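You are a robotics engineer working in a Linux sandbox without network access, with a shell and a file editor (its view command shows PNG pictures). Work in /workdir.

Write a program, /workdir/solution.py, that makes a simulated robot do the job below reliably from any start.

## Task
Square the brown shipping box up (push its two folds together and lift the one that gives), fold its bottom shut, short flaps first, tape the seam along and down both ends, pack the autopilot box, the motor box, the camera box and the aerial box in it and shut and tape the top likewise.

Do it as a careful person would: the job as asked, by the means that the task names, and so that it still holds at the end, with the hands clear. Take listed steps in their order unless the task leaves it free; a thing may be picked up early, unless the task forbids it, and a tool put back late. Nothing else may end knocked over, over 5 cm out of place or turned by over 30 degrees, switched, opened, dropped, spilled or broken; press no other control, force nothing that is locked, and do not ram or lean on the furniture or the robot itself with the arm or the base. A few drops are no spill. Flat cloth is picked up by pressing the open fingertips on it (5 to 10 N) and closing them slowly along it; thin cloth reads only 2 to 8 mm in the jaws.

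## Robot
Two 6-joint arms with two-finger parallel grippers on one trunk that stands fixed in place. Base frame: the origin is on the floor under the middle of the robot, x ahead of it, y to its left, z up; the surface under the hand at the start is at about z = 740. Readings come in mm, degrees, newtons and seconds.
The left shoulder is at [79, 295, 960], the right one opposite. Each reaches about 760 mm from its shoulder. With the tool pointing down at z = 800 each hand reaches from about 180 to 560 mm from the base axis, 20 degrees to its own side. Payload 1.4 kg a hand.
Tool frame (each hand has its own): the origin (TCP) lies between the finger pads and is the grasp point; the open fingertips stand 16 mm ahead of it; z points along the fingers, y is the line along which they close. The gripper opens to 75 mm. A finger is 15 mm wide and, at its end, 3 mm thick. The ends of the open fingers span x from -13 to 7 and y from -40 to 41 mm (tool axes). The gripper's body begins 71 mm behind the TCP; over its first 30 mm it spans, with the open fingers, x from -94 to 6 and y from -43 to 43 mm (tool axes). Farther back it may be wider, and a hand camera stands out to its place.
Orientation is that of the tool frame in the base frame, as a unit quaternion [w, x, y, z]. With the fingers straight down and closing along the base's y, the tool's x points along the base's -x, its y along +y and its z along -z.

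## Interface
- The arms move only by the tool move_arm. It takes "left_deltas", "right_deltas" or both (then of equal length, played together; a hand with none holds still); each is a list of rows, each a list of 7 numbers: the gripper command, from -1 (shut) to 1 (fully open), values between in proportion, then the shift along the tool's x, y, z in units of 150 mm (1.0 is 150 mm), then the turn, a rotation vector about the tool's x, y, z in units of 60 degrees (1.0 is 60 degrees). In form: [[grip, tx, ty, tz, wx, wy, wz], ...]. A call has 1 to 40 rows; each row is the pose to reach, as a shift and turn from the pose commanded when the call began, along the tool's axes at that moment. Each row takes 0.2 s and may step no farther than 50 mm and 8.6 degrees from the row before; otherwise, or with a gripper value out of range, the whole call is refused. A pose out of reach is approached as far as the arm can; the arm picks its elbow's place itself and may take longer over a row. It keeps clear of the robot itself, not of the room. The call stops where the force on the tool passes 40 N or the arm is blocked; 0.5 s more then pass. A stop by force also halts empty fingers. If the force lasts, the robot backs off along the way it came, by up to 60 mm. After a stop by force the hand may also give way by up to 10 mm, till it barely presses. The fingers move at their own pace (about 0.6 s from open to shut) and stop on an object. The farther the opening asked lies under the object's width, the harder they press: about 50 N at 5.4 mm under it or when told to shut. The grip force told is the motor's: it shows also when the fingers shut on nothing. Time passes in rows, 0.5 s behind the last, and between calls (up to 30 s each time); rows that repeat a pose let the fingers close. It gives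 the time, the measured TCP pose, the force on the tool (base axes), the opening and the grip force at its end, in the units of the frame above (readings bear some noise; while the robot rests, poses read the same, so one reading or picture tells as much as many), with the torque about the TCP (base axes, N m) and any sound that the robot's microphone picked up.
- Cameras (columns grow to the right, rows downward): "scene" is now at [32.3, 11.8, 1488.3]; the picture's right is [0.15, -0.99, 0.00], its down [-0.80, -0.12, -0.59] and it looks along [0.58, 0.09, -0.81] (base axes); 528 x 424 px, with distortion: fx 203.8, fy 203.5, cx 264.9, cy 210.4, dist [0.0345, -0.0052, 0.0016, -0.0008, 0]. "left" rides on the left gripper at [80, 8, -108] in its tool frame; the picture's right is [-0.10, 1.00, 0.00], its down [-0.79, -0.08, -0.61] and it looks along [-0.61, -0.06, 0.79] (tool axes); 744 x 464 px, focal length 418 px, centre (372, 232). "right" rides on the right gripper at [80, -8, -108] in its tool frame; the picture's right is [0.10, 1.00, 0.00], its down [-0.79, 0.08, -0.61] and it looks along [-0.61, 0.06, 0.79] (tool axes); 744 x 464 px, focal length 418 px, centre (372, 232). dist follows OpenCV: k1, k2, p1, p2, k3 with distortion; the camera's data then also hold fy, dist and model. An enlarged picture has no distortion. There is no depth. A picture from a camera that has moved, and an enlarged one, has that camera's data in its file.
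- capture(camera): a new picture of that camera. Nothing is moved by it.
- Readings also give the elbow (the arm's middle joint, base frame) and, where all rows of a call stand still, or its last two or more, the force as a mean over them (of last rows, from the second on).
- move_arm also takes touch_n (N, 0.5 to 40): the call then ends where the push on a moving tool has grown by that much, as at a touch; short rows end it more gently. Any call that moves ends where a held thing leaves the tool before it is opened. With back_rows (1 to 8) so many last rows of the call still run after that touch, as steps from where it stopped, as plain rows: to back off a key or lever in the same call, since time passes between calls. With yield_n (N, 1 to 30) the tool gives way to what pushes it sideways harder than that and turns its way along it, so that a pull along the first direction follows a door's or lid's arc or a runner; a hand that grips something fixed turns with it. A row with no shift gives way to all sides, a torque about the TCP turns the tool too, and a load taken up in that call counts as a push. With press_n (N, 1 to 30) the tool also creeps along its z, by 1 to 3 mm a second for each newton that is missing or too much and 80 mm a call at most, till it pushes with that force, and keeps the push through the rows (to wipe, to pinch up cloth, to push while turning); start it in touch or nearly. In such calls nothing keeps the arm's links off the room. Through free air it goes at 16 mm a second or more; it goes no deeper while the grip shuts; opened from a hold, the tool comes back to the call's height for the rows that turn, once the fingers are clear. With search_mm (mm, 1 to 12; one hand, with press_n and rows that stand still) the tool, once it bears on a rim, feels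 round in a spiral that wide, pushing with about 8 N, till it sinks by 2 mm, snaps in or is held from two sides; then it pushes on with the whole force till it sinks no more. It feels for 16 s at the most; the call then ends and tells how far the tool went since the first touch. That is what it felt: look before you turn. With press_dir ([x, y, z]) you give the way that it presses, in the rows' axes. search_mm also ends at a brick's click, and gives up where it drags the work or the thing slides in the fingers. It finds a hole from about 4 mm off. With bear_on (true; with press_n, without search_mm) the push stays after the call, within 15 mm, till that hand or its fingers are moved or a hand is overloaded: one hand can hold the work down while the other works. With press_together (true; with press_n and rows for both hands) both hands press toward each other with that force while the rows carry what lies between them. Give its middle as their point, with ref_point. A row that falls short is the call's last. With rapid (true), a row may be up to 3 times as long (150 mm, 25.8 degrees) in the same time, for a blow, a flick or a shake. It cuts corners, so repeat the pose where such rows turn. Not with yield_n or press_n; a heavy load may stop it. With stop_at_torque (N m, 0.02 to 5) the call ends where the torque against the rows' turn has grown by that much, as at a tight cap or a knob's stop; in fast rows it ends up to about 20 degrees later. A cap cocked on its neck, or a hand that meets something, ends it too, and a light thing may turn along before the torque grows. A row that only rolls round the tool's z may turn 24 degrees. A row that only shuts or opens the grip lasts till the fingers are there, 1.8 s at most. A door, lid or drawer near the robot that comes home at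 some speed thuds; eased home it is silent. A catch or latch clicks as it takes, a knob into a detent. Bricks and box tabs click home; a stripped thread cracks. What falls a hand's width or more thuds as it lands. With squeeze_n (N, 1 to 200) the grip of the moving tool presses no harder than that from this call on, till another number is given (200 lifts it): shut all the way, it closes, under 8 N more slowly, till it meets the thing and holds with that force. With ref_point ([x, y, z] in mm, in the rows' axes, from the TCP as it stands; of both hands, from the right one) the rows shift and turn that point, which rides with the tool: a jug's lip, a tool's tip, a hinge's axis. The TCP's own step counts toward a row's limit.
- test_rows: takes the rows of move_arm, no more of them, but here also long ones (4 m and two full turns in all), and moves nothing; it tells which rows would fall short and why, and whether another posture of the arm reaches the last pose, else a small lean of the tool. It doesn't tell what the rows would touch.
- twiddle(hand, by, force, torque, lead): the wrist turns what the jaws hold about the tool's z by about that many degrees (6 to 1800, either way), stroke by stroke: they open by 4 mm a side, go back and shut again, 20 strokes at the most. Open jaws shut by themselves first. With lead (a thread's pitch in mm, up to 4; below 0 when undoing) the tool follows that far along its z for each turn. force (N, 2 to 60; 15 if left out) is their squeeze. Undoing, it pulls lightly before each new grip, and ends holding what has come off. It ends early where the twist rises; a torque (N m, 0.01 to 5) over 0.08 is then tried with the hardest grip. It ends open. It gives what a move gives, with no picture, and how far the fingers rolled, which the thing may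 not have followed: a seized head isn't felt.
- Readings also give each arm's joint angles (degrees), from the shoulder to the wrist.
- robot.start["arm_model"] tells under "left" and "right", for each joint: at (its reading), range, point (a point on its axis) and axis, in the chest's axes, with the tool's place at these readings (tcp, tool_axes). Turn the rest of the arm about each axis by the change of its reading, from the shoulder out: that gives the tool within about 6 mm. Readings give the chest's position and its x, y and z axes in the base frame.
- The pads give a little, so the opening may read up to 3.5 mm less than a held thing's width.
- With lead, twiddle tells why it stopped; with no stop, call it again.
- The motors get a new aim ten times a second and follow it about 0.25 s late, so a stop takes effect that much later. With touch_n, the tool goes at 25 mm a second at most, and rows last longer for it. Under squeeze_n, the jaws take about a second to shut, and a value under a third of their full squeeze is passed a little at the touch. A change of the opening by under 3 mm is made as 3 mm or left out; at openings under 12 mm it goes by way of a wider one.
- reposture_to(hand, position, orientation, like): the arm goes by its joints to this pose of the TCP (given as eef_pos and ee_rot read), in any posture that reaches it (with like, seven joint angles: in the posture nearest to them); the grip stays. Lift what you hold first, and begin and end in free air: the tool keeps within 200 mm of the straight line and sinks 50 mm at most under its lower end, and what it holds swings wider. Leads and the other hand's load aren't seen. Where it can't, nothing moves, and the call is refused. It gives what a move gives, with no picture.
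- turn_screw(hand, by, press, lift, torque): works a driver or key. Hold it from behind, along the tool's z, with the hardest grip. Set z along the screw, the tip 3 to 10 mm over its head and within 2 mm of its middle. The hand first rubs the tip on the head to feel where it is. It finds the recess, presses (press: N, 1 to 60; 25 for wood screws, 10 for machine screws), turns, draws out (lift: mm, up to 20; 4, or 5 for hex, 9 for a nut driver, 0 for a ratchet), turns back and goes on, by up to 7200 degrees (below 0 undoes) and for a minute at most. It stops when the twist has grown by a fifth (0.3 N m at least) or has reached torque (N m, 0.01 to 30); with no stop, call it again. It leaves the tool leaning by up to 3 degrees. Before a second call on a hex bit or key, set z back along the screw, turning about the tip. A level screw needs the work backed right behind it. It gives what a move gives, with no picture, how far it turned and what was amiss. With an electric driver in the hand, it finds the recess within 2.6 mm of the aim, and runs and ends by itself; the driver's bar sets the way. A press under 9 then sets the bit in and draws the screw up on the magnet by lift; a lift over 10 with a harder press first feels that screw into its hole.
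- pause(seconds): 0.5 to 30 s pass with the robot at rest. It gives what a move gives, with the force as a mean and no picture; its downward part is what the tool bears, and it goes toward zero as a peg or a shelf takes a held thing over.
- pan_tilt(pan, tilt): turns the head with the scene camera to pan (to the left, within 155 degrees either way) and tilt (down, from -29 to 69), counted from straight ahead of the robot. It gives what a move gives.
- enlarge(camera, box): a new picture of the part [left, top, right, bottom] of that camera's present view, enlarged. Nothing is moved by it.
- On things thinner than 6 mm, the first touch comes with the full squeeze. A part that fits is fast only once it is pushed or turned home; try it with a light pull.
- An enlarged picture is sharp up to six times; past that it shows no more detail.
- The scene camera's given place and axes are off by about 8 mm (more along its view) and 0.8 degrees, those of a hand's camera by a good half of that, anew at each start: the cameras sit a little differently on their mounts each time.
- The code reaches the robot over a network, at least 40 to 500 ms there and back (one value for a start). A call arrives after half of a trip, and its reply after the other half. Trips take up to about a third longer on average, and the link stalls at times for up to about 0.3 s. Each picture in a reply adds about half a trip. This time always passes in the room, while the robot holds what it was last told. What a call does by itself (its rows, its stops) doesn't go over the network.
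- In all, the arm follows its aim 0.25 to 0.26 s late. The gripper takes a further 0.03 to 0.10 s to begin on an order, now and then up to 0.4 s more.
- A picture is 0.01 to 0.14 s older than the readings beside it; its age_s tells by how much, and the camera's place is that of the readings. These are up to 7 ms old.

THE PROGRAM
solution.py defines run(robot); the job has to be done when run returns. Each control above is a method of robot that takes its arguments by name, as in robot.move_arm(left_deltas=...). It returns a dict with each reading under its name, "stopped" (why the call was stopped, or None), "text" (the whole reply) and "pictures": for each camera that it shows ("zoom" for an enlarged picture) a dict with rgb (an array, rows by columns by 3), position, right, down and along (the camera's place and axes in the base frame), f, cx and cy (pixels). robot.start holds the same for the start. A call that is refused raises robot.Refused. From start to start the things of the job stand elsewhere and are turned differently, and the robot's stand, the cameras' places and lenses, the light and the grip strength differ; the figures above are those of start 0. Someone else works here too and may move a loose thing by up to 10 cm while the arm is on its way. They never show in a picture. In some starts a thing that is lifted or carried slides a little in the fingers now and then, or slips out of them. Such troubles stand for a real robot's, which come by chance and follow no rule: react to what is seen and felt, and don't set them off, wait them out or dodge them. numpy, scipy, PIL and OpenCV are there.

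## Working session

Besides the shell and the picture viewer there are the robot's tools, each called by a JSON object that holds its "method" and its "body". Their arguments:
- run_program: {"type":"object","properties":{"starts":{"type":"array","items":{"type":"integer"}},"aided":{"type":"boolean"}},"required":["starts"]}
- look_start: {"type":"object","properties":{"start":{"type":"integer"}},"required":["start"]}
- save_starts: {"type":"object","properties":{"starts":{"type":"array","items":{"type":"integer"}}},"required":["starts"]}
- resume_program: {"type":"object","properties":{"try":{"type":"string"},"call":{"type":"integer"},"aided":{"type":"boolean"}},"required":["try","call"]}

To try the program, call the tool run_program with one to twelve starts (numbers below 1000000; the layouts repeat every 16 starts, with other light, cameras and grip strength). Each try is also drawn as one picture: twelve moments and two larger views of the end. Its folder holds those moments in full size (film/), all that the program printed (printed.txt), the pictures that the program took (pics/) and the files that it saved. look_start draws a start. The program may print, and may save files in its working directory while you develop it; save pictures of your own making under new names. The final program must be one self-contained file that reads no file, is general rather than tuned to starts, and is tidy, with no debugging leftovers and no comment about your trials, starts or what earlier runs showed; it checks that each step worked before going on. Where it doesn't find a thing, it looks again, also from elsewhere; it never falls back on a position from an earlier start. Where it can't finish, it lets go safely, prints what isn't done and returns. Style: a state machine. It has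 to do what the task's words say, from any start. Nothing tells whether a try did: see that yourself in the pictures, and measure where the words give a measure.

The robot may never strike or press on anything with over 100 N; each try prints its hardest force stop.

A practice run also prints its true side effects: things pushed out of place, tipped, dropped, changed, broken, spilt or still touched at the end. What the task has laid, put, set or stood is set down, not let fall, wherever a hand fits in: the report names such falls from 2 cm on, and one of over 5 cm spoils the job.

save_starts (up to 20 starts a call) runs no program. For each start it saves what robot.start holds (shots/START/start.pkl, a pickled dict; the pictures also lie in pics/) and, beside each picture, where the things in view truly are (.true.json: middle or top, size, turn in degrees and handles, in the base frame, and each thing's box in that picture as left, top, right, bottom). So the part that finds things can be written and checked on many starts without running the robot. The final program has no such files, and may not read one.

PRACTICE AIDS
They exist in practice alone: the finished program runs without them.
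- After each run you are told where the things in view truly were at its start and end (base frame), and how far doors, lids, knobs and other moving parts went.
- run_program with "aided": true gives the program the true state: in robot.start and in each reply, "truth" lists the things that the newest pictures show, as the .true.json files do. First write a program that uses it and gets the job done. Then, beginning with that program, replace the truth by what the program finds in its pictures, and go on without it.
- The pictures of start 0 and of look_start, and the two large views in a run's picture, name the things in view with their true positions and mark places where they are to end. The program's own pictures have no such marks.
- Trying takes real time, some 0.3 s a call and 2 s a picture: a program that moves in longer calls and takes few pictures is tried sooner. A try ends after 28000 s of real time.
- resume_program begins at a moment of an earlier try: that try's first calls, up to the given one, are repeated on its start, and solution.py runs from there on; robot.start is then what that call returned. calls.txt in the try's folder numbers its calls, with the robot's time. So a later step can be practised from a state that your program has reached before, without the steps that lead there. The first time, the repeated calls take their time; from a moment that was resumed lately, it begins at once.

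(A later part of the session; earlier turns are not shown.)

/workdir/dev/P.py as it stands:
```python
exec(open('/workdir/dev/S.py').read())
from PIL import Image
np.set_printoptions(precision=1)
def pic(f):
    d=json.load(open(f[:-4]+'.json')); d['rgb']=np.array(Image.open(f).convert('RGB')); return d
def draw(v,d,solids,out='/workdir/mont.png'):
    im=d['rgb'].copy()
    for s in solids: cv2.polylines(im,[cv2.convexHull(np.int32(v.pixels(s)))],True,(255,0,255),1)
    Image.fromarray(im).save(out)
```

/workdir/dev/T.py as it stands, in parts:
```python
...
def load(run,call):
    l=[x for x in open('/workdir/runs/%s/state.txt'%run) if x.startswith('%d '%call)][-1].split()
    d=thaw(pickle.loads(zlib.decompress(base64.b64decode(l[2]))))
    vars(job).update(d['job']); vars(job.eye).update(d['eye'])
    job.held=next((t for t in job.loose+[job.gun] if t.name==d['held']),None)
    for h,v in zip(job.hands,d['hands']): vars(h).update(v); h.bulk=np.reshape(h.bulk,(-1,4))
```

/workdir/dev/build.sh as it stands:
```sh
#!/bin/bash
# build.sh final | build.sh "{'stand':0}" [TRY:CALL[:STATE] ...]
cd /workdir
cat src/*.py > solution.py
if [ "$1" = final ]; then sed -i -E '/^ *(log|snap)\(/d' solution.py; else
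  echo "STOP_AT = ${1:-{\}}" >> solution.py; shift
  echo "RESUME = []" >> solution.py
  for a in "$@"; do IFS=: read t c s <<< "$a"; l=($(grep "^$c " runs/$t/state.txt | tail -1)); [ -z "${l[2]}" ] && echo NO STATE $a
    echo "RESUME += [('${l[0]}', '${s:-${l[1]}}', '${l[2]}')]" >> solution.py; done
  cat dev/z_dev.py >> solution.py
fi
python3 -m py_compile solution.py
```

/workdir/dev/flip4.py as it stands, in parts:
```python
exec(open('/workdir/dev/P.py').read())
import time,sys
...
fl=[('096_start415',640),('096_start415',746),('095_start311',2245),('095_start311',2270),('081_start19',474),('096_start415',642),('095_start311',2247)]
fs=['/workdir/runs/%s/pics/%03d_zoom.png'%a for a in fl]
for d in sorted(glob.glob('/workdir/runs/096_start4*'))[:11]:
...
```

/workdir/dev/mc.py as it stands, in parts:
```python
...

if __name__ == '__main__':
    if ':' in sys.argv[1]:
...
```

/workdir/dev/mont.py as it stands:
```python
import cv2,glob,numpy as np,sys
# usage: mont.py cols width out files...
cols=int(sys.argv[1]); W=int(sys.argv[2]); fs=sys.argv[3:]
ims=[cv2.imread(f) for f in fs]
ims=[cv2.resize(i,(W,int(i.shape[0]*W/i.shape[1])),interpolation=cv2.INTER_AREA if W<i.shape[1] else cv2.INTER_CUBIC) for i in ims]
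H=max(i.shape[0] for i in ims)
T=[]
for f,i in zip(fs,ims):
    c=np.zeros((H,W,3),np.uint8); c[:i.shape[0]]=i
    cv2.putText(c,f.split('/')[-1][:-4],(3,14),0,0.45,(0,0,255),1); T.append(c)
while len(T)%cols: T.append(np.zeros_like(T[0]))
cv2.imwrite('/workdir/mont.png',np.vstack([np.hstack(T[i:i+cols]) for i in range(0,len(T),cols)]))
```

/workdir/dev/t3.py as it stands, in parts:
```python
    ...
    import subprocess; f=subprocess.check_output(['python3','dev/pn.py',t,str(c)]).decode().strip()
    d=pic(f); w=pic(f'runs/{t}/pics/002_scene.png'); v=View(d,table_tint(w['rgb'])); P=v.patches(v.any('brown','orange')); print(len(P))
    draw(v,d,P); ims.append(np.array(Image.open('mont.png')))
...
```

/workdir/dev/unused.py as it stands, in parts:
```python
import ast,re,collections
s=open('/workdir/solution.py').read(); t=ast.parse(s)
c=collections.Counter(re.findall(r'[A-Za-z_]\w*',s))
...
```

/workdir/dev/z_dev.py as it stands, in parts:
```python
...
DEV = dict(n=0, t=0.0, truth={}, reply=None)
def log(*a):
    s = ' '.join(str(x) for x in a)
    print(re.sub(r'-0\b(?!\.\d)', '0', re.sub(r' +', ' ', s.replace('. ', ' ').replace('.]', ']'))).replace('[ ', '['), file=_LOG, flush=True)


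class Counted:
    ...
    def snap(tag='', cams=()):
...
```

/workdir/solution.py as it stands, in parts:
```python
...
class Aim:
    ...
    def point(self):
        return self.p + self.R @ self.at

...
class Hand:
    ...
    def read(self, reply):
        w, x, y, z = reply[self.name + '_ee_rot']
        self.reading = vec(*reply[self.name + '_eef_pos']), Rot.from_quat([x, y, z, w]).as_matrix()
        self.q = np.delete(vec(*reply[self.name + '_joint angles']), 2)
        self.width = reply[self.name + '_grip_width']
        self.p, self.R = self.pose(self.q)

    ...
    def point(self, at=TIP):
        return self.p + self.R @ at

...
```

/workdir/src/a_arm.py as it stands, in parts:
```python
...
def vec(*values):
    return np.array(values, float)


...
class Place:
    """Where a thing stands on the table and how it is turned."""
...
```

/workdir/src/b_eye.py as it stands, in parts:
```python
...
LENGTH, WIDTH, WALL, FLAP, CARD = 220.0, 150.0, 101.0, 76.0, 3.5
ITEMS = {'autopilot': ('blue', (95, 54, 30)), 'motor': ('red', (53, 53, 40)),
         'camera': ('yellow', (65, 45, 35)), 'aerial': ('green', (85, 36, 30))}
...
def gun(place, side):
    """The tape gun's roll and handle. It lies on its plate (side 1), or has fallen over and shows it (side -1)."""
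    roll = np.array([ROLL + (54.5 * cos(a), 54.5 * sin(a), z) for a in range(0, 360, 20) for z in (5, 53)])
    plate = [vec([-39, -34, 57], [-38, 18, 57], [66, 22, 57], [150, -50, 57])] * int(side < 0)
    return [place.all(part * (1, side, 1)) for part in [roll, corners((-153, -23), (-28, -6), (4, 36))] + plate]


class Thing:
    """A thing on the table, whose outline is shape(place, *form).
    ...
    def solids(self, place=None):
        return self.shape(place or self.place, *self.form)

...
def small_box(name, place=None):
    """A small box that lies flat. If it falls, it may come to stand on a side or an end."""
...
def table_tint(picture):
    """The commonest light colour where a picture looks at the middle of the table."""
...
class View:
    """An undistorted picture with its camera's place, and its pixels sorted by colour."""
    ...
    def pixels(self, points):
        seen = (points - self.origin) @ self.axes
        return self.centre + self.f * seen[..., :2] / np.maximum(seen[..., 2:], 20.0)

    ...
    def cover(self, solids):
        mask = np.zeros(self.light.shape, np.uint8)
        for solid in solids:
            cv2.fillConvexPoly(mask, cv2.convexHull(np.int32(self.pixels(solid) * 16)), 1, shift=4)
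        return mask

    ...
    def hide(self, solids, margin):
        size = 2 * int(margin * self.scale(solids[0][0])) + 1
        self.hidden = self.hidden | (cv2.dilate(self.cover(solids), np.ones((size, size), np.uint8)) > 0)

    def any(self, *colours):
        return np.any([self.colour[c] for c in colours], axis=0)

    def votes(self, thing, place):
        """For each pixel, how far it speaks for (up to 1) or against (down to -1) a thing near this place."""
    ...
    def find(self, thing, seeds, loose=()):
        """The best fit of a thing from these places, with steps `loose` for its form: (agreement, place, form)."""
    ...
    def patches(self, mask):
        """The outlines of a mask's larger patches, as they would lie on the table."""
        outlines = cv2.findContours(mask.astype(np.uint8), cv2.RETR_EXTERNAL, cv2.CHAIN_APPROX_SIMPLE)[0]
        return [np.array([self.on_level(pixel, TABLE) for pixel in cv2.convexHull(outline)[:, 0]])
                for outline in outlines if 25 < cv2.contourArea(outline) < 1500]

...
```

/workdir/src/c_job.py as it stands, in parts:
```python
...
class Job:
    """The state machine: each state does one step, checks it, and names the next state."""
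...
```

View /workdir/mont.png

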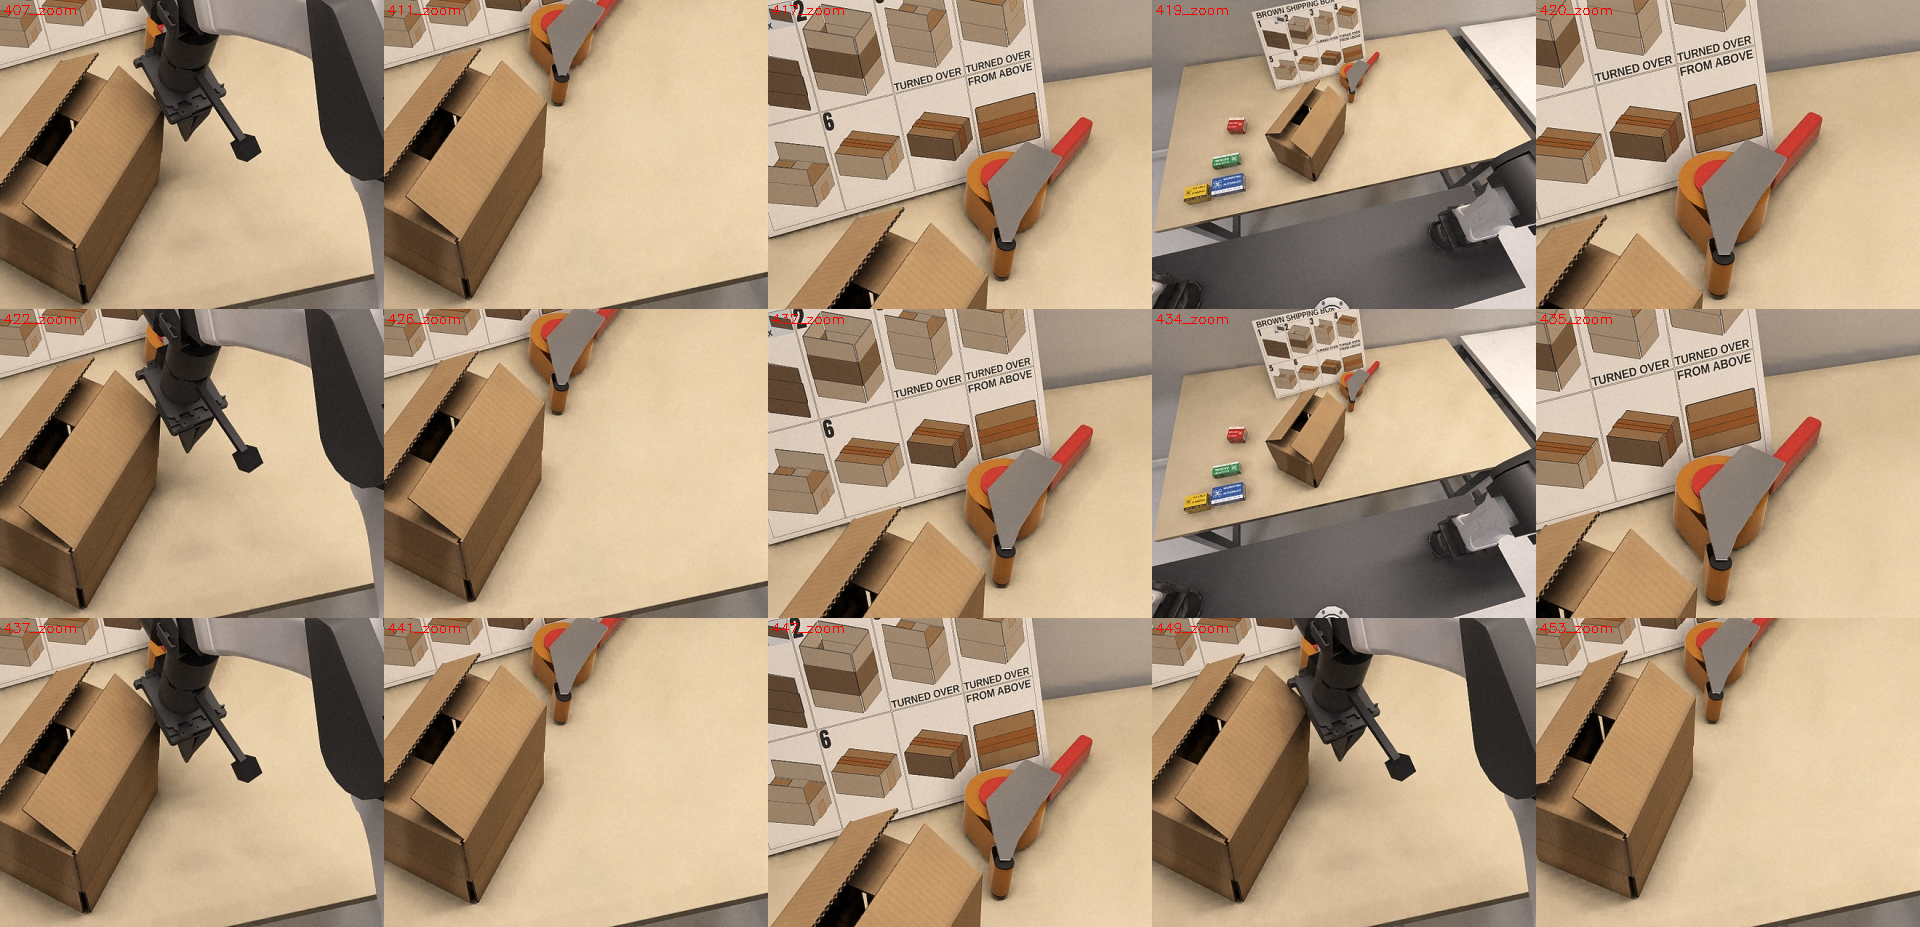

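```bash
cd /workdir; grep -n "snap(" src/*.py | cut -c1-100; cat > dev/extra_far.py <<'EOF'


def extra(job):
    land, seek, lg = job.land, job.seek, job.let_go
    name = lambda s: next(k for k, v in globals().items() if v is s)

    def shot(tag):
        snap(tag)
        g = DEV['truth'].get('red tape gun')
        log('   TRUTH', {k: v for k, v in (g or {}).items() if k != 'box'}, 'L', job.left.point(), 'Rw', job.right.width)

    def land2(s):
        try: land(s)
        finally: shot('landed ' + name(s))

    def seek2(s, a):
        try: seek(s, a)
        finally: shot('sought ' + name(s))
    job.land, job.seek = land2, seek2
EOF
dev/build.sh "{'tape_seam':0,'!':1}" && sed -i -E '/^ *snap\(/d' solution.py && cat dev/extra_far.py >> solution.py && sed -i 's/^        g = DEV\[.truth.\].get(.red tape gun.)\n//' solution.py && python3 - <<'EOF'
s=open('/workdir/solution.py').read()
s=s.replace("    def shot(tag):\n","    def shot(tag):\n        globals()['snap'](tag)\n")
open('/workdir/solution.py','w').write(s)
EOF
python3 -m py_compile solution.py; tail -22 solution.py
```

```text
src/c_job.py:589:            snap()
src/d_job.py:86:        snap('hang')
src/d_job.py:88:        snap('roll')
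src/d_job.py:159:        snap('spread')
src/d_job.py:203:        snap()
src/d_job.py:233:            snap()
src/d_job.py:337:            snap('hang')
src/d_job.py:339:            snap('swung')
src/d_job.py:342:            snap('half')
src/d_job.py:344:            snap('laid')
src/d_job.py:523:        snap('near')
src/d_job.py:621:            snap('in', ['left'])
src/d_job.py:634:        snap('out', ['left'])
    job.run(state)
    log('== end #%d t%.0f' % (DEV['n'], DEV['t']))


def extra(job):
    land, seek, lg = job.land, job.seek, job.let_go
    name = lambda s: next(k for k, v in globals().items() if v is s)

    def shot(tag):
        globals()['snap'](tag)
        snap(tag)
        g = DEV['truth'].get('red tape gun')
        log('   TRUTH', {k: v for k, v in (g or {}).items() if k != 'box'}, 'L', job.left.point(), 'Rw', job.right.width)

    def land2(s):
        try: land(s)
        finally: shot('landed ' + name(s))

    def seek2(s, a):
        try: seek(s, a)
        finally: shot('sought ' + name(s))
    job.land, job.seek = land2, seek2
```

```bash
cd /workdir; python3 - <<'EOF'
s=open('/workdir/solution.py').read()
s=s.replace("        globals()['snap'](tag)\n        snap(tag)\n","        globals()['snap'](tag)\n")
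open('/workdir/solution.py','w').write(s)
EOF
python3 -m py_compile solution.py && echo ok
```

```text
ok
```

{"method": "run_program", "body": {"starts": [563], "aided": true}}

```text
start 563: the program ran to its end; ended at 537 s after 281 calls; force stops 0; side effects: spares carton back bottom is still touched; spares carton front bottom is still touched; spares gun is still touched; picture: runs/117_start563/film.png
truly, at the start (base frame, mm): brown shipping box middle [433.0, -65.0, 742.0], turned -90.0 degrees; autopilot box middle [334.0, 151.0, 755.0], turned 113.0 degrees; brown shipping box inside top [389.0, -65.0, 818.0], turned -90.0 degrees; motor box middle [576.0, 229.0, 760.0], turned 79.0 degrees; camera box middle [478.0, 144.0, 757.0], turned 5.0 degrees; aerial box middle [615.0, 132.0, 755.0], turned -86.0 degrees; brown shipping box front bottom flap middle [344.0, -65.0, 742.0], turned to 0.0 degrees (shut 90.0, open 0.0); brown shipping box left bottom flap middle [348.0, -29.0, 748.0], turned to 0.0 degrees (shut 90.0, open 0.0); brown shipping box back bottom flap middle [344.0, -215.0, 751.0], turned to 0.0 degrees (shut 90.0, open 0.0); brown shipping box left wall middle [433.0, -29.0, 748.0], turned to 2.0 degrees (shut 90.0, open 0.0); brown shipping box back wall middle [433.0, -214.0, 751.0], turned to 178.0 degrees (shut 90.0, open 0.0); brown shipping box front top flap middle [522.0, -65.0, 742.0], turned to 0.0 degrees (shut 90.0, open 0.0); brown shipping box left top flap middle [518.0, -29.0, 748.0], turned to 0.0 degrees (shut 90.0, open 0.0); brown shipping box back top flap middle [522.0, -214.0, 751.0], turned to 0.0 degrees (shut 90.0, open 0.0); red tape gun middle [525.0, -443.0, 769.0], turned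 4.0 degrees
truly, at the end (base frame, mm): brown shipping box middle [411.0, -109.0, 866.0], turned -35.0 degrees; autopilot box middle [350.0, 264.0, 755.0], turned 90.0 degrees; motor box middle [576.0, 229.0, 760.0], turned 79.0 degrees; camera box middle [341.0, 368.0, 757.0], turned -89.0 degrees; aerial box middle [445.0, 260.0, 755.0], turned -90.0 degrees; brown shipping box left bottom flap middle [396.0, -7.0, 913.0], turned to 90.4 degrees (shut 90.0, open 0.0); brown shipping box left wall middle [366.0, 16.0, 866.0], turned to 87.4 degrees (shut 90.0, open 0.0); red tape gun middle [600.0, -135.0, 1100.0], turned -58.0 degrees; brown shipping box front bottom flap middle [433.0, -77.0, 917.0], turned to 90.3 degrees (shut 90.0, open 0.0); brown shipping box back bottom flap middle [482.0, -17.0, 917.0], turned to 90.4 degrees (shut 90.0, open 0.0); brown shipping box back wall middle [504.0, 14.0, 866.0], turned to 92.6 degrees (shut 90.0, open 0.0); brown shipping box right bottom flap middle [519.0, -88.0, 912.0], turned to 92.1 degrees (shut 90.0, open 0.0); brown shipping box left top flap middle [366.0, 16.0, 781.0], turned to 0.0 degrees (shut 90.0, open 0.0); brown shipping box front top flap middle [412.0, -107.0, 778.0], turned to 2.7 degrees (shut 90.0, open 0.0); brown shipping box right wall middle [550.0, -111.0, 866.0], turned to 87.4 degrees (shut 90.0, open 0.0); leaflet middle [846.0, -114.0, 873.0], turned -86.0 degrees
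truly, parts that move: brown shipping box front bottom flap turns from 90 (shut) to 0 (open) degrees: 0 at the start, -0.5 to 90.3 on the way, 90.3 at the end; brown shipping box left bottom flap turns from 90 (shut) to 0 (open) degrees: 0 at the start, -0.3 to 150.3 on the way, 90.4 at the end; brown shipping box back bottom flap turns from 90 (shut) to 0 (open) degrees: 0 at the start, 0 to 90.4 on the way, 90.4 at the end; brown shipping box left wall turns from 90 (shut) to 0 (open) degrees: 2 at the start, 2 to 135 on the way, 87.4 at the end; brown shipping box back wall turns from 90 (shut) to 0 (open) degrees: 178 at the start, 45 to 178 on the way, 92.6 at the end; brown shipping box front top flap turns from 90 (shut) to 0 (open) degrees: 0 at the start, 0 to 10.3 on the way, 2.7 at the end; brown shipping box left top flap turns from 90 (shut) to 0 (open) degrees: 0 at the start, 0 to 0 on the way, 0 at the end; brown shipping box back top flap turns from 90 (shut) to 0 (open) degrees: 0 at the start, 0 to 1.7 on the way, 0.8 at the end
```

```bash
cd /workdir; sed -n '/== long_flaps/,$p' runs/117_start563/log.txt | cut -c1-330 | tail -75; grep -n "cal " runs/117_start563/log.txt | cut -c1-300; ls runs/117_start563/pics/*.png | tail -6
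```

```text
== long_flaps #210 t403
 .long_flaps:1651 #211 t408 L[308 -34 973] e[-1 0 -3] r0 F[-1 2 1] w49 
 see #212 shipping NO [0.93] (461 -46 -34) [177 91 0 0] err(5 0 0) leftW=87 left_b=89 right_b=92
 .long_flaps:1652 #213 t410 L[344 -57 959] e[-1 2 -3] r1 F[-2 1 1] w49 
 .long_flaps:1654 #216 t414 L[347 -60 965] e[2 -1 2] r0 F[-1 0 0] w2 
 .long_flaps:1658 #219 t420 L[368 -23 927] e[-2 0 -3] r1 F[0 -1 9] w2 
 .long_flaps:1661 #221 t428 L[333 -1 964] e[2 0 3] r1 F[2 -2 -1] w19 
 .long_flaps:1651 #222 t430 L[392 91 974] e[0 0 0] r0 F[2 -2 -1] w48 
 see #223 shipping NO [0.92] (461 -46 -34) [177 91 42 0] err(5 -2 0) front_b=42 leftW=87 left_b=89 right_b=92
 .long_flaps:1652 #224 t433 L[428 66 961] e[-1 1 -4] r1 F[-3 2 0] w48 
 .long_flaps:1654 #226 t436 L[430 64 964] e[1 -1 0] r0 F[-1 1 0] w3 
 .long_flaps:1658 #229 t442 L[404 26 926] e[0 -1 -3] r1 F[-3 2 10] w3 
 .long_flaps:1661 #231 t450 L[372 56 962] e[1 -2 3] r1 F[2 -2 -1] w19 
== hold #231 t450
 .withdraw:957 #232 t455 L[307 413 993] e[0 0 -4] r1 F[-2 -2 -3] w19 R[307 -418 1000] e[1 -1 -2] r1 F[0 0 0] w60 
 see #233 shipping ok [0.94] (459 -46 -34) [177 91 42 42] err(4 0 0) front_b=42 leftW=87 left_b=89 right_b=92
 .hold:1677 #234 t460 L[411 -17 1007] e[-1 -1 -1] r1 F[-3 4 -2] w74 
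 see #235 shipping NO [0.94] (459 -46 -34) [177 91 42 42] err(4 0 0) back_b=42 front_b=42 leftW=87 left_b=89 right_b=92
 .hold:1678 #236 t462 L[412 -18 972] e[-1 -3 -2] r0 F[1 0 1] w74 
 .hold:1680 #244 t472 L[400 -5 915] e[-13 10 -7] r4 F[-2 2 20] w45 
 see #245 shipping ok [0.95] (457 -44 -36) [177 90 90 90] err(2 1 -1) back_b=90 front_b=90 front_t=3 leftW=87 left_b=90 right_b=92
== tape #245 t472
 .grip_gun:1696 #246 t477 R[458 -495 812] e[-2 0 0] r0 F[-2 2 1] w60 
 see #247 tape NO [0.85] (475 -441 57) err(3 -1 3) 
 .grip_gun:1699 #248 t479 R[465 -484 753] e[-1 1 0] r0 F[1 -1 1] w60 
 .grip_gun:1702 #249 t481 R[465 -484 753] e[-1 2 0] r0 F[0 -2 2] w22 
 .take_gun:1713 #250 t483 R[468 -483 797] e[2 3 3] r1 F[0 0 -5] w22 
 .tape:1908 #252 t493 R[514 -138 1164] e[-1 2 4] r1 F[2 1 -4] w22 
 .land:1864 #253 t495 R[495 -139 961] e[4 3 8] r2 F[3 1 -2] w22 
 roll #256 s1 e [-1 2 0] d-5+0 y0 F [4 2 3] land2
 roll #257 s1 e [-1 0 -1] d-5+0 y0 F [0 -1 0] land2
 roll #258 s0 e [0 0 0] d-5+0 y1 F [1 1 6] land2
 snap #259 landed BRINK back_b=90 front_b=90 front_t=3 leftW=87 left_b=90 right_b=92 {'centre': [412.0, -109.0, 866.0], 'yaw': -35.0, 'tilt': 90}
 gun in tool: centre [44 13 6] handle [-50 -4 1] w 21.8 Fg None
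 TRUTH {'name': 'red tape gun', 'centre': [516.0, -167.0, 1076.0], 'size': [307.0, 125.0, 58.0], 'yaw': -64.0, 'tilt': 87, 'foot_top_z': [917.0, 1236.0], 'handles': [[498.0, -148.0, 1168.0]]} L [400.1 -5.6 915.3] Rw 21.8
 .tape:1910 #261 t505 R[579 -138 946] e[1 -2 -2] r0 F[-8 1 -8] w22 
 .land:1864 #262 t507 R[572 -136 864] e[-2 -2 -8] r1 F[6 0 -4] w22 
 roll #264 s2 e [1 1 2] d-5+0 y0 F [7 3 -2] land2
 roll #265 s2 e [-3 1 2] d-5+0 y-1 F [6 0 -5] land2
 roll #266 s2 e [-4 1 2] d-5+0 y2 F [10 1 -4] land2
 roll #267 s3 e [-2 1 3] d-5+0 y6 F [11 2 -4] land2
 snap #268 landed FAR_WALL back_b=90 front_b=90 front_t=3 leftW=87 left_b=90 right_b=92 {'centre': [411.0, -109.0, 866.0], 'yaw': -35.0, 'tilt': 90}
 gun in tool: centre [46 22 9] handle [-47 2 3] w 22.1 Fg None
 TRUTH {'name': 'red tape gun', 'centre': [581.0, -148.0, 1019.0], 'size': [307.0, 125.0, 58.0], 'yaw': -61.0, 'tilt': 87, 'foot_top_z': [858.0, 1180.0], 'handles': [[562.0, -128.0, 1110.0]]} L [399.9 -5.9 915.6] Rw 22.1
 roll #270 s3 e [1 1 3] d3+0 y8 F [9 1 -3] !rip seek
 roll #272 s5 e [1 2 5] d14+0 y8 F [9 1 -3] seek
 snap #273 sought FAR_WALL back_b=90 front_b=90 front_t=3 leftW=87 left_b=90 right_b=92 {'centre': [411.0, -109.0, 866.0], 'yaw': -35.0, 'tilt': 90}
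 gun in tool: centre [46 21 8] handle [-47 2 3] w 21.9 Fg None
 TRUTH {'name': 'red tape gun', 'centre': [591.0, -132.0, 1021.0], 'size': [307.0, 125.0, 58.0], 'yaw': -57.0, 'tilt': 87, 'foot_top_z': [860.0, 1182.0], 'handles': [[571.0, -112.0, 1112.0]]} L [399.9 -5.9 915.6] Rw 21.9
 roll #276 s13 e [-1 0 -2] d140 y9 F [9 0 -7] !rip 
 roll #280 s32 e [0 -2 -3] d14+1 y11 F [7 -2 -7] !rip 
 .tape:1918 #281 t536 R[579 -108 958] e[5 0 6] r2 F[-8 -2 -8] w22 
== stop before tape_seam #281 t536
== end #281 t536
26: cal 16 shift [-2.8 -5 5.6] twist [-0.1 0.1 -0.3] zero [0.3 0.1 0.7 -0.1 0.7 2 ] [-0.2 -0.1 -0.3 -2.1 -0.9 2.8] off [3.8 0.8 1.7] [-10.3 -1 0.3] res [-12 9 0 -1 1 -2 -1 -1 -1 -2 -1 -2 2 -2 -1 -1 2 -2 -1 -1 3 -2 -2 -1 2 1 -1 2 -2 0 -2 1]
runs/117_start563/pics/275_zoom.png
runs/117_start563/pics/286_zoom.png
runs/117_start563/pics/288_zoom.png
runs/117_start563/pics/301_zoom.png
runs/117_start563/pics/310_zoom.png
runs/117_start563/pics/316_zoom.png
```

```bash
cd /workdir; cp bak/solution_116.py solution.py; cat src/b_eye.py; sed -n '251,300p' src/c_job.py; cat dev/S.py
```

```text
# ---------------------------------------------------------------- the things of the job

LENGTH, WIDTH, WALL, FLAP, CARD = 220.0, 150.0, 101.0, 76.0, 3.5
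ITEMS = {'autopilot': ('blue', (95, 54, 30)), 'motor': ('red', (53, 53, 40)),
         'camera': ('yellow', (65, 45, 35)), 'aerial': ('green', (85, 36, 30))}
ROLL, HANDLE, ROLLER = vec(37, 8, 0), vec(-45, -17, 0), vec(142, -51, 0)
GUN_MIDDLE = 29.0


def tube(place, shear, far):
    """The box on a long wall, whose middle is the place: its end walls raised by `shear`, its far flaps `far` long."""
    lower = corners((-LENGTH / 2, LENGTH / 2), (2 - WALL / 2 - FLAP, WALL / 2 + far - 2), (1,))
    return [place.all(np.r_[lower, lower + (WIDTH * cos(shear), 0, WIDTH * sin(shear) + CARD)])]


def carton(place, rim, short=0.0, right=0.0, left=0.0):
    """The box standing with its rim at this height, its short and its two long upper flaps turned in by these angles."""
    u, v, flap = LENGTH / 2, WIDTH / 2, FLAP - 2
    solids = [corners((-u, u), (-v, v), (0, rim))]
    for s, long in ((1, left), (-1, right)):
        solids.append(np.r_[corners((s * u,), (4 - v, v - 4), (rim - CARD,)),
                            corners((s * (u - flap * sin(short)),), (4 - v, v - 4), (rim - CARD + flap * cos(short),))])
        solids.append(np.r_[corners((4 - u, u - 4), (s * v,), (rim,)),
                            corners((4 - u, u - 4), (s * (v - flap * sin(long)),), (rim + flap * cos(long),))])
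    return [place.all(solid) for solid in solids]


def cuboid(place, length, width, height):
    return [place.all(corners((-length / 2, length / 2), (-width / 2, width / 2), (0, height)))]


def gun(place, side):
    """The tape gun's roll and handle. It lies on its plate (side 1), or has fallen over and shows it (side -1)."""
    roll = np.array([ROLL + (54.5 * cos(a), 54.5 * sin(a), z) for a in range(0, 360, 20) for z in (5, 53)])
    plate = [vec([-39, -34, 57], [-38, 18, 57], [66, 22, 57], [150, -50, 57])] * int(side < 0)
    return [place.all(part * (1, side, 1)) for part in [roll, corners((-153, -23), (-28, -6), (4, 36))] + plate]


class Thing:
    """A thing on the table, whose outline is shape(place, *form).

    Its misses count the tries to take it from where it lies, its jams those to pack it that did not get it down.
    Its doubt holds the forms that it may have since it was touched."""

    def __init__(self, name, colour, shape, form=(), *other_forms):
        self.name, self.colour, self.shape, self.form, self.forms = name, colour, shape, form, (form,) + other_forms
        self.place, self.misses, self.jams, self.doubt = None, 0, 0, ()

    @property
    def period(self):
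        """The turn after which it looks the same."""
        if self.shape is cuboid and self.form[0] == self.form[1]:
            return 90
        return 180 if self.shape in (cuboid, carton) else 360

    def tipped(self):
        return self.form != self.forms[0]

    def solids(self, place=None):
        return self.shape(place or self.place, *self.form)

    def block(self, place=None):
        return Block(place or self.place, self.solids(place))

    def footprint(self, place, finger_room):
        """Points all over the ground that a small box takes up, with room for the fingers."""
        sizes = self.form[0] + finger_room * 0.7, self.form[1] + finger_room * 2
        return place.all(corners(*(np.linspace(-size / 2, size / 2, 6) for size in sizes), (1,)))

    def reform(self, index, value):
        self.form = self.form[:index] + (value,) + self.form[index + 1:]


def small_box(name, place=None):
    """A small box that lies flat. If it falls, it may come to stand on a side or an end."""
    colour, (length, width, height) = ITEMS[name]
    standing = {form for form in ((length, height, width), (width, height, length)) if form[2] > height + 8}
    item = Thing(name, colour, cuboid, (length, width, height), *sorted(standing))
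    item.place = place
    return item


# ---------------------------------------------------------------- pictures

def tints(rgb):
    """Redness, yellowness and lightness of each pixel, as logarithms."""
    logs = np.log(cv2.GaussianBlur(np.asarray(rgb, np.float32), (0, 0), 0.8) + 6)
    return np.dstack([logs[..., 0] - logs[..., 1], logs[..., 1] - logs[..., 2], logs.mean(axis=2)])


def grown(mask, pixels):
    return cv2.distanceTransform(np.uint8(~mask), cv2.DIST_L2, 5) <= pixels


def opened(mask, pixels):
    """The parts of a mask into which a disc of this radius fits."""
    return grown(~grown(~mask, pixels), pixels)


def hulls(mask, pixels):
    """The convex hulls of a mask's patches, taking together those that lie within twice this distance."""
    count, labels = cv2.connectedComponents(np.uint8(grown(mask, pixels)))
    filled = np.zeros(mask.shape, np.uint8)
    for patch in range(1, count):
        cv2.fillConvexPoly(filled, cv2.convexHull(cv2.findNonZero(np.uint8(mask & (labels == patch)))), 1)
    return filled > 0


def table_tint(picture):
    """The commonest light colour where a picture looks at the middle of the table."""
    view = View(picture, 0)
    spots = np.int32(view.pixels(corners(range(330, 720, 14), range(-680, 400, 14), (TABLE,))))
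    spots = spots[np.all((spots >= 0) & (spots < view.light.shape[::-1]), axis=1)]
    pixels = tints(picture['rgb'])[spots[:, 1], spots[:, 0]]
    pixels = pixels[(pixels[:, 2] > 4.2) & (pixels[:, 1] > 0.03)]
    if not len(pixels):
        raise Trouble('the table is not to be seen')
    alike = np.linalg.norm(pixels[:, None, :2] - pixels[:, :2], axis=2) < 0.04
    return np.median(pixels[alike[alike.sum(axis=1).argmax()]], axis=0)


class View:
    """An undistorted picture with its camera's place, and its pixels sorted by colour."""

    def __init__(self, picture, table, shift=(0, 0, 0), twist=np.eye(3)):
        self.origin = vec(*picture['position']) + shift
        self.axes = twist @ np.column_stack([picture['right'], picture['down'], picture['along']])
        self.f, self.centre = picture['f'], vec(picture['cx'], picture['cy'])
        red, yellow, self.light = np.moveaxis(tints(picture['rgb']) - table, 2, 0)
        self.warmth, self.hidden = red + yellow, np.zeros(red.shape, bool)
        self.colour = {'blue': yellow < -0.45, 'green': (red < -0.35) & (yellow > -0.45),
                       'red': (red > 0.4) & (yellow < 0.2), 'yellow': (yellow > 0.55) & (red < 0.19),
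                       'orange': (yellow > 0.38) & (red > 0.19),
                       'brown': (self.warmth > 0.14) & (red > 0.04) & (red < 0.4) & (yellow > 0.02) & (yellow < 0.38),
                       'beige': (np.hypot(red, yellow) < 0.1) & (self.light > -0.7)}
        self.tinge = {'blue': yellow < -0.3, 'green': (red - 0.35 * yellow < -0.17) & (yellow > -0.25),
                      'red': (red - 0.6 * yellow > 0.23) & (yellow < 0.2), 'yellow': (yellow > 0.32) & (red < yellow / 2.2)}
        self.colour['dark'] = (self.light < -0.6) & (np.abs(self.warmth + 0.15) < 0.25)

    def pixels(self, points):
        seen = (points - self.origin) @ self.axes
        return self.centre + self.f * seen[..., :2] / np.maximum(seen[..., 2:], 20.0)

    def on_level(self, pixel, z):
        ray = self.axes @ np.r_[(pixel - self.centre) / self.f, 1]
        return self.origin + ray * (z - self.origin[2]) / ray[2]

    def scale(self, point):
        """Pixels to a millimetre at a point."""
        return self.f / max((point - self.origin) @ self.axes[:, 2], 20.0)

    def sample(self, image, points):
        where = self.pixels(points).astype(np.float32)
        return cv2.remap(image.astype(np.float32), where[..., 0], where[..., 1], cv2.INTER_LINEAR)

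    def cover(self, solids):
        mask = np.zeros(self.light.shape, np.uint8)
        for solid in solids:
            cv2.fillConvexPoly(mask, cv2.convexHull(np.int32(self.pixels(solid) * 16)), 1, shift=4)
        return mask

    def hide_arms(self, hands):
        mask = self.hidden.astype(np.uint8)
        for h in hands:
            joints = forward(h.side, h.q + h.zero)[2][1:5] + h.offset
            for a, b, radius in zip(joints, joints[1:], (62, 56, 45)):
                ends = [tuple(int(v) for v in self.pixels(p)) for p in (a, b)]
                cv2.line(mask, *ends, 1, int(2 * radius * max(self.scale(a), self.scale(b))))
        self.hidden = mask > 0

    def hide(self, solids, margin):
        size = 2 * int(margin * self.scale(solids[0][0])) + 1
        self.hidden = self.hidden | (cv2.dilate(self.cover(solids), np.ones((size, size), np.uint8)) > 0)

    def any(self, *colours):
        return np.any([self.colour[c] for c in colours], axis=0)

    def votes(self, thing, place):
        """For each pixel, how far it speaks for (up to 1) or against (down to -1) a thing near this place."""
        colour, scale = thing.colour, self.scale(place.p)
        if colour == 'brown':
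            votes = np.where(self.any('brown', 'orange'), 1.0, np.where(self.any('dark', *self.tinge), 0.0, -1.0))
        elif colour == 'orange':
            own = self.any('orange', 'red') & ~self.hidden
            if thing.doubt or thing.tipped():
                plate = opened((self.warmth < -0.13) & ~self.any('dark'), 9 * scale)
                own |= grown(plate & hulls(opened(own, 2), 35 * scale), 2)
            votes = np.where(own, 1.0, np.where(self.any('dark'), 0.0, -1.0))
        else:
            own = opened(self.tinge[colour] & ~self.hidden, 1) & grown(opened(self.any(colour), 1), 25 * scale)
            label = (self.warmth < -0.13) & ~own
            label &= grown(own, 14 * scale) & ~grown(opened(label, 11 * scale), 3 * scale)
            votes = np.where(label, 0.7, -0.3)
            votes = np.where(self.any('beige', *(c for c in self.tinge if c != colour)), -1.0, votes)
            votes = np.where(self.any('dark'), 0.0, votes)
            votes = np.where(hulls(own, 6 * scale), 1.0, votes)
        return (votes * ~self.hidden).astype(np.float32)

    def fit(self, votes, shape, guess, steps):
        """The numbers for which the outline of shape(*numbers) takes in the most votes, by a pattern search."""
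        def score(numbers):
            mask = self.cover(shape(*numbers))
            return cv2.mean(votes, mask)[0] * cv2.countNonZero(mask)

        best = vec(*guess)
        top, moves = score(best), [move for move in np.diag(vec(*steps)) if move.any()]
        moves += [a + s * b for i, a in enumerate(moves) for b in moves[:i] for s in (1, -1)]
        for size in (1, 0.5, 0.25, 0.12, 0.06):
            for _ in range(15):
                before = top
                for trial in (s * size * move for move in moves for s in (1, -1)):
                    value = score(best + trial)
                    if value > top:
                        best, top = best + trial, value
                if top == before:
                    break
        return best, top

    def agreement(self, votes, solids):
        """How well an outline suits the votes, from 0 to 1: full inside, empty just outside, and mostly in sight."""
        inside = self.cover(solids)
        rim = int(2 * max(3, 8 * self.scale(solids[0].mean(axis=0))) + 1)
        around = cv2.dilate(inside, np.ones((rim, rim), np.uint8)) > inside
        inner = (inside > 0) & ~(cv2.erode(inside, np.ones((rim, rim), np.uint8)) > 0)
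        good = np.sum(votes[inner] > 0) + np.sum(votes[around] < 0)
        bad = np.sum(votes[inner] < -0.5) + np.sum(votes[around] > 0)
        return good / max(good + bad, 0.4 * (inner.sum() + around.sum()), 1)

    def find(self, thing, seeds, loose=()):
        """The best fit of a thing from these places, with steps `loose` for its form: (agreement, place, form)."""
        def shape(x, y, yaw, *form):
            return thing.shape(Place(x, y, yaw), *form)

        if not seeds:
            return 0.0, None, None
        votes, flat = self.votes(thing, seeds[0]), thing.forms[0] if thing.shape is cuboid else None
        steps = (14, 14, 8) + (loose or (0,) * len(thing.form))
        fits = [self.fit(votes, shape, (s.x, s.y, s.yaw, *form), steps) for s, form in product(seeds, thing.doubt or [thing.form])]
        best = max(fits, key=lambda fit: fit[1] * (1.11 if tuple(fit[0][3:]) == flat else 1))[0]
        return self.agreement(votes, shape(*best)), Place(*best[:3]), tuple(best[3:])

    def blobs(self, colour, z, least):
        """The middles, at height z, of the patches of a colour that are over `least` mm2, largest first."""
        mask = cv2.morphologyEx((self.colour[colour] & ~self.hidden).astype(np.uint8), cv2.MORPH_CLOSE, np.ones((3, 3)))
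        _, _, stats, middles = cv2.connectedComponentsWithStats(mask)
        points = [self.on_level(m, z) for m in middles[1:]]
        found = [(area / self.scale(p) ** 2, p) for area, p in zip(stats[1:, cv2.CC_STAT_AREA], points)]
        found.sort(key=lambda blob: -blob[0])
        return [p for area, p in found if area > least and 130 < p[0] < 850 and abs(p[1]) < 850]

    def patches(self, mask):
        """The outlines of a mask's larger patches, as they would lie on the table."""
        outlines = cv2.findContours(mask.astype(np.uint8), cv2.RETR_EXTERNAL, cv2.CHAIN_APPROX_SIMPLE)[0]
        return [np.array([self.on_level(pixel, TABLE) for pixel in cv2.convexHull(outline)[:, 0]])
                for outline in outlines if 25 < cv2.contourArea(outline) < 1500]

    def fingertip(self, hand):
        """The pixel where the shut fingers of a hand end, or None."""
        tip, along = hand.point(), hand.R[:, 2]
        guess, scale = self.pixels(tip), self.scale(tip)
        ahead = unit(self.pixels(tip + along) - guess)
        grey = ((self.light < -0.45) & (self.warmth < 0.0) & (self.warmth > -0.5)).astype(np.uint8)
        labels = cv2.connectedComponents(cv2.morphologyEx(grey, cv2.MORPH_OPEN, np.ones((2, 2))))[1]
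        root = labels[self.cover([hand.p + corners((-40, 0), (-12, 12), (-70, -45)) @ hand.R.T]) > 0]
        if not root.any():
            return None
        spots = np.argwhere(labels == np.bincount(root[root > 0]).argmax())[:, ::-1] - 0.5
        spots = spots[np.linalg.norm(spots - guess, axis=1) < 62 * scale]
        if len(spots) < 50:
            return None
        reach = spots @ ahead
        end = spots[reach > reach.max() - 2.0 * scale]
        pointed = np.ptp(end @ (ahead[1], -ahead[0])) < 20 * scale and np.linalg.norm(end.mean(axis=0) - guess) < 48 * scale
        return end.mean(axis=0) + ahead * scale if pointed else None


USUAL_ERRORS = np.r_[5, 5, 6, 0.5, 0.5, 0.5, [0.6, 0.7, 0.7, 3, 2.3, 1.8, 2, 3, 2] * 2]


class Eye:
    """Takes pictures, and corrects the scene camera's place by where it has seen the fingertips."""

    def __init__(self, robot, hands):
        self.robot, self.hands = robot, hands
        self.shift, self.twist, self.tints, self.whole = np.zeros(3), np.eye(3), {}, None

    def turn(self, pan, tilt):
        """Turns the head to where it stays, and learns how the table looks to the cameras."""
        self.robot.pan_tilt(pan=pan, tilt=tilt)
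        pictures = {camera: self.robot.capture(camera=camera)['pictures'][camera] for camera in ('scene', 'left')}
        self.tints = self.tints or {camera: table_tint(picture) for camera, picture in pictures.items()}
        self.whole = View(pictures['scene'], self.tints['scene'])

    def look(self, points, margin):
        """An enlarged scene picture that holds these points."""
        spots = self.whole.pixels(np.atleast_2d(points))
        size = vec(*self.whole.light.shape[::-1])
        room = margin * self.whole.scale(np.atleast_2d(points).mean(axis=0))
        half = size * min(np.max((np.ptp(spots, axis=0) / 2 + room) / size), 0.5)
        middle = np.clip((spots.min(axis=0) + spots.max(axis=0)) / 2, half, size - half)
        reply = self.robot.enlarge(camera='scene', box=[int(v) for v in np.r_[middle - half, middle + half]])
        view = View(reply['pictures']['zoom'], self.tints['scene'], self.shift, self.twist)
        view.hide_arms(self.hands)
        return view

    def from_hand(self, hand):
        picture = self.robot.capture(camera=hand.name)['pictures'][hand.name]
        twist, lens = hand.R @ hand.reading[1].T, vec(*picture['position'])
        return View(picture, self.tints[hand.name], hand.p + twist @ (lens - hand.reading[0]) - lens, twist)

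    def calibrate(self, sightings):
        """Fits the errors of the camera's place and of the arms' joints to sightings (view, hand, joint angles, pixel).

        An arm's readings are taken to be nearly right where its tool points down, straight ahead of the shoulder."""
        def arm(x, hand):
            zero, rest = np.split(x[6:].reshape(2, 9)[self.hands.index(hand)], [6])
            ahead = vec(400, 300 * hand.side, 800)
            return zero, rest + ahead - forward(hand.side, inverse(hand.side, ahead, DOWN)[0] + zero)[0]

        def misses(x):
            twist, arms = Rot.from_rotvec(np.radians(x[3:6])).as_matrix(), {h: arm(x, h) for h in self.hands}
            errors = []
            for view, hand, q, pixel in sightings:
                p, R = forward(hand.side, q + arms[hand][0])[:2]
                seen = (p + R @ (1, 2 * hand.side, 15) + arms[hand][1] - view.origin - x[:3]) @ twist @ view.axes
                errors.append((seen[:2] - (pixel - view.centre) * seen[2] / view.f) / 1.5)
            return np.r_[np.ravel([e / (1 + e @ e / 4) ** 0.3 for e in errors]), x / USUAL_ERRORS]

        x = least_squares(misses, np.zeros(24)).x
        self.shift, self.twist = x[:3], Rot.from_rotvec(np.radians(x[3:6])).as_matrix()
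        for hand in self.hands:
            hand.adjust(*arm(x, hand))    # ------------------------------------------------------------ getting ready

    def calibrate(self):
        """Shows the fingertips to the scene camera, to learn the errors of its place and of the arms' joints."""
        self.eye.turn(*HEAD)
        sightings = []
        unknown = [Block(Place(0, 0, 0), [corners((x, 900), (-900, 900), (TABLE, TABLE + z))]) for x, z in ((150, 62), (575, 230))]
        for x, y, z, heading, tilt, roll in SHOWN:
            self.rig.travel({h: point_aim(vec(x, y * h.side - 40, z), lean(heading * h.side, tilt) @ rz(roll * h.side))
                             for h in self.hands}, unknown)
            for h in self.hands:
                view = self.eye.look(h.point(), 130)
                pixel = view.fingertip(h)
                if pixel is not None:
                    sightings.append((view, h, h.q, pixel))
        self.eye.calibrate(sightings)
        return 'survey'

    def survey(self):
        """Finds every thing and the free table, and chooses where to work."""
        self.park()
        self.locate(self.gun)
        view = self.look_for(self.box, WORKSPACE, 0)
        for thing in [self.box] + self.loose:
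            if not self.search(thing, view):
                self.locate(thing)
        self.tell_ends()
        self.gun_home = self.gun.place
        cells = grid(range(0, 1000, 5), range(-1000, 1000, 5), TABLE)
        ground = view.sample(view.any('beige'), cells) > 0.5
        things = cv2.dilate(view.cover([s for t in [self.box] + self.loose for s in t.solids()]), np.ones((9, 9), np.uint8))
        self.ground = cv2.medianBlur((ground | (view.sample(things, cells) > 0.5)).astype(np.uint8), 5)
        self.decoys = view.patches(view.any('brown', 'orange') & ~view.hidden & (things == 0))
        x = max((458, 468, 448), key=lambda x: round(self.on_table(Place(x, -125, -90), 400, 284), 2))
        self.station = Place(x, -50, -90)
        self.taping = {'bottom': Place(min(x, 460), -50, -34), 'top': Place(min(x, 460), -115, -36)}
        self.packing = max(Place(390, 15, -90), Place(398, 22, -90), key=lambda place: self.on_table(place, 227, 157))
        return 'clear'

    def tell_ends(self):
        """The slots between the flat box's upper flaps lie nearer to its left fold, which tells its ends apart."""
        view = self.eye.look(self.box.solids()[0], 20)

        def darkness(place):
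            light = view.sample(view.light, place.all(grid(range(15, 66), np.r_[-112:-65, 65:112], 7)))
            return np.mean(np.median(light, axis=0) - light.min(axis=0))

        self.box.place = max(self.box.place, self.box.place.moved(WIDTH, 0, 180), key=darkness)

    # ------------------------------------------------------------ carrying the small boxes
import glob,pickle,json
exec(''.join(open(f).read() for f in sorted(glob.glob('/workdir/src/*.py'))))
np.set_printoptions(precision=0,suppress=True,linewidth=200)
class _R:
    start=pickle.load(open('/workdir/shots/3/start.pkl','rb'))
job=Job(_R()); L,R=job.hands
def lw(h,a): return '%s%s%.0f'%(h.name[0],h.joints(a.p,a.R),h.leeway(a))
```

```bash
cd /workdir; cat > dev/g563.py <<'EOF'
exec(open('/workdir/dev/P.py').read())
D='/workdir/runs/116_start563/pics/'
tint=table_tint(pic(D+'002_scene.png'))
shift=vec(-2.8,-5,5.6); twist=Rot.from_rotvec(np.radians([-0.1,0.1,-0.3])).as_matrix()
def V(n): return View(pic(D+'%03d_zoom.png'%n),tint,shift,twist)
def survey(n):
    v=V(n); g=Thing('tape gun','orange',gun,(1,),(-1,)); g.place=Place(525,-443,4)
    g.place=v.find(g,Job.seeds(g,v))[1]; v.hide(g.solids(),10)
    ts=[]
    for t in [Thing('b','brown',tube,(2.0,FLAP))]+[small_box(k) for k in ITEMS]:
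        t.place=v.find(t,Job.seeds(t,v))[1]; ts.append(t)
    things=cv2.dilate(v.cover([s for t in ts for s in t.solids()]),np.ones((9,9),np.uint8))
    return v.patches(v.any('brown','orange')&~v.hidden&(things==0))
if __name__=='__main__':
    dec=survey(38); print(len(dec))
    ims=[]
    for n in (388,395,401,404,405,411,417,420):
        v=V(n); v.hide(dec,3); g=Thing('tape gun','orange',gun,(1,),(-1,)); g.doubt=g.forms
        seeds=Job.seeds(g,v); f=v.find(g,seeds)
        print(n,len(seeds),round(f[0],2),f[1] and (f[1].p,round(f[1].yaw)),f[2])
        im=pic(D+'%03d_zoom.png'%n)['rgb'].copy(); vo=v.votes(g,f[1])
        im[v.hidden]//=3; im[vo>0]=(im[vo>0]*0.5+(0,127,0)).astype(np.uint8)
        for s in gun(f[1],*f[2]): cv2.polylines(im,[cv2.convexHull(np.int32(v.pixels(s)))],True,(255,0,255),2)
        Image.fromarray(im).save('/tmp/g%d.png'%n); ims.append('/tmp/g%d.png'%n)
    import os; os.system('python3 dev/mont.py 4 480 '+' '.join(ims))
EOF
python3 dev/mont.py 4 300 runs/116_start563/pics/0{36,37,38,39}_zoom.png; python3 -c "
from PIL import Image
import json
for n in (36,37,38,39): print(n, json.load(open('/workdir/runs/116_start563/pics/%03d_zoom.png'%n) if 0 else open('/workdir/runs/116_start563/pics/%03d_zoom.json'%n))['f'])"; python3 dev/g563.py
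```

```text
36 325.3
37 873.4
38 325.3
39 691.3
9
388 8 0.64 (array([ 807.1, -288.8,  740. ]), 131) (np.float64(-1.0),)
395 8 0.76 (array([ 791.1, -278.9,  740. ]), 88) (np.float64(1.0),)
401 24 0.8 (array([ 752.6, -281.4,  740. ]), 137) (np.float64(-1.0),)
404 24 0.69 (array([ 771.9, -216.9,  740. ]), 353) (np.float64(1.0),)
405 24 0.81 (array([ 754.6, -281.8,  740. ]), 136) (np.float64(-1.0),)
411 24 0.8 (array([ 755.9, -282.5,  740. ]), 137) (np.float64(-1.0),)
417 24 0.81 (array([ 754.6, -281.4,  740. ]), 136) (np.float64(-1.0),)
420 24 0.81 (array([ 754.5, -282.3,  740. ]), 136) (np.float64(-1.0),)
```

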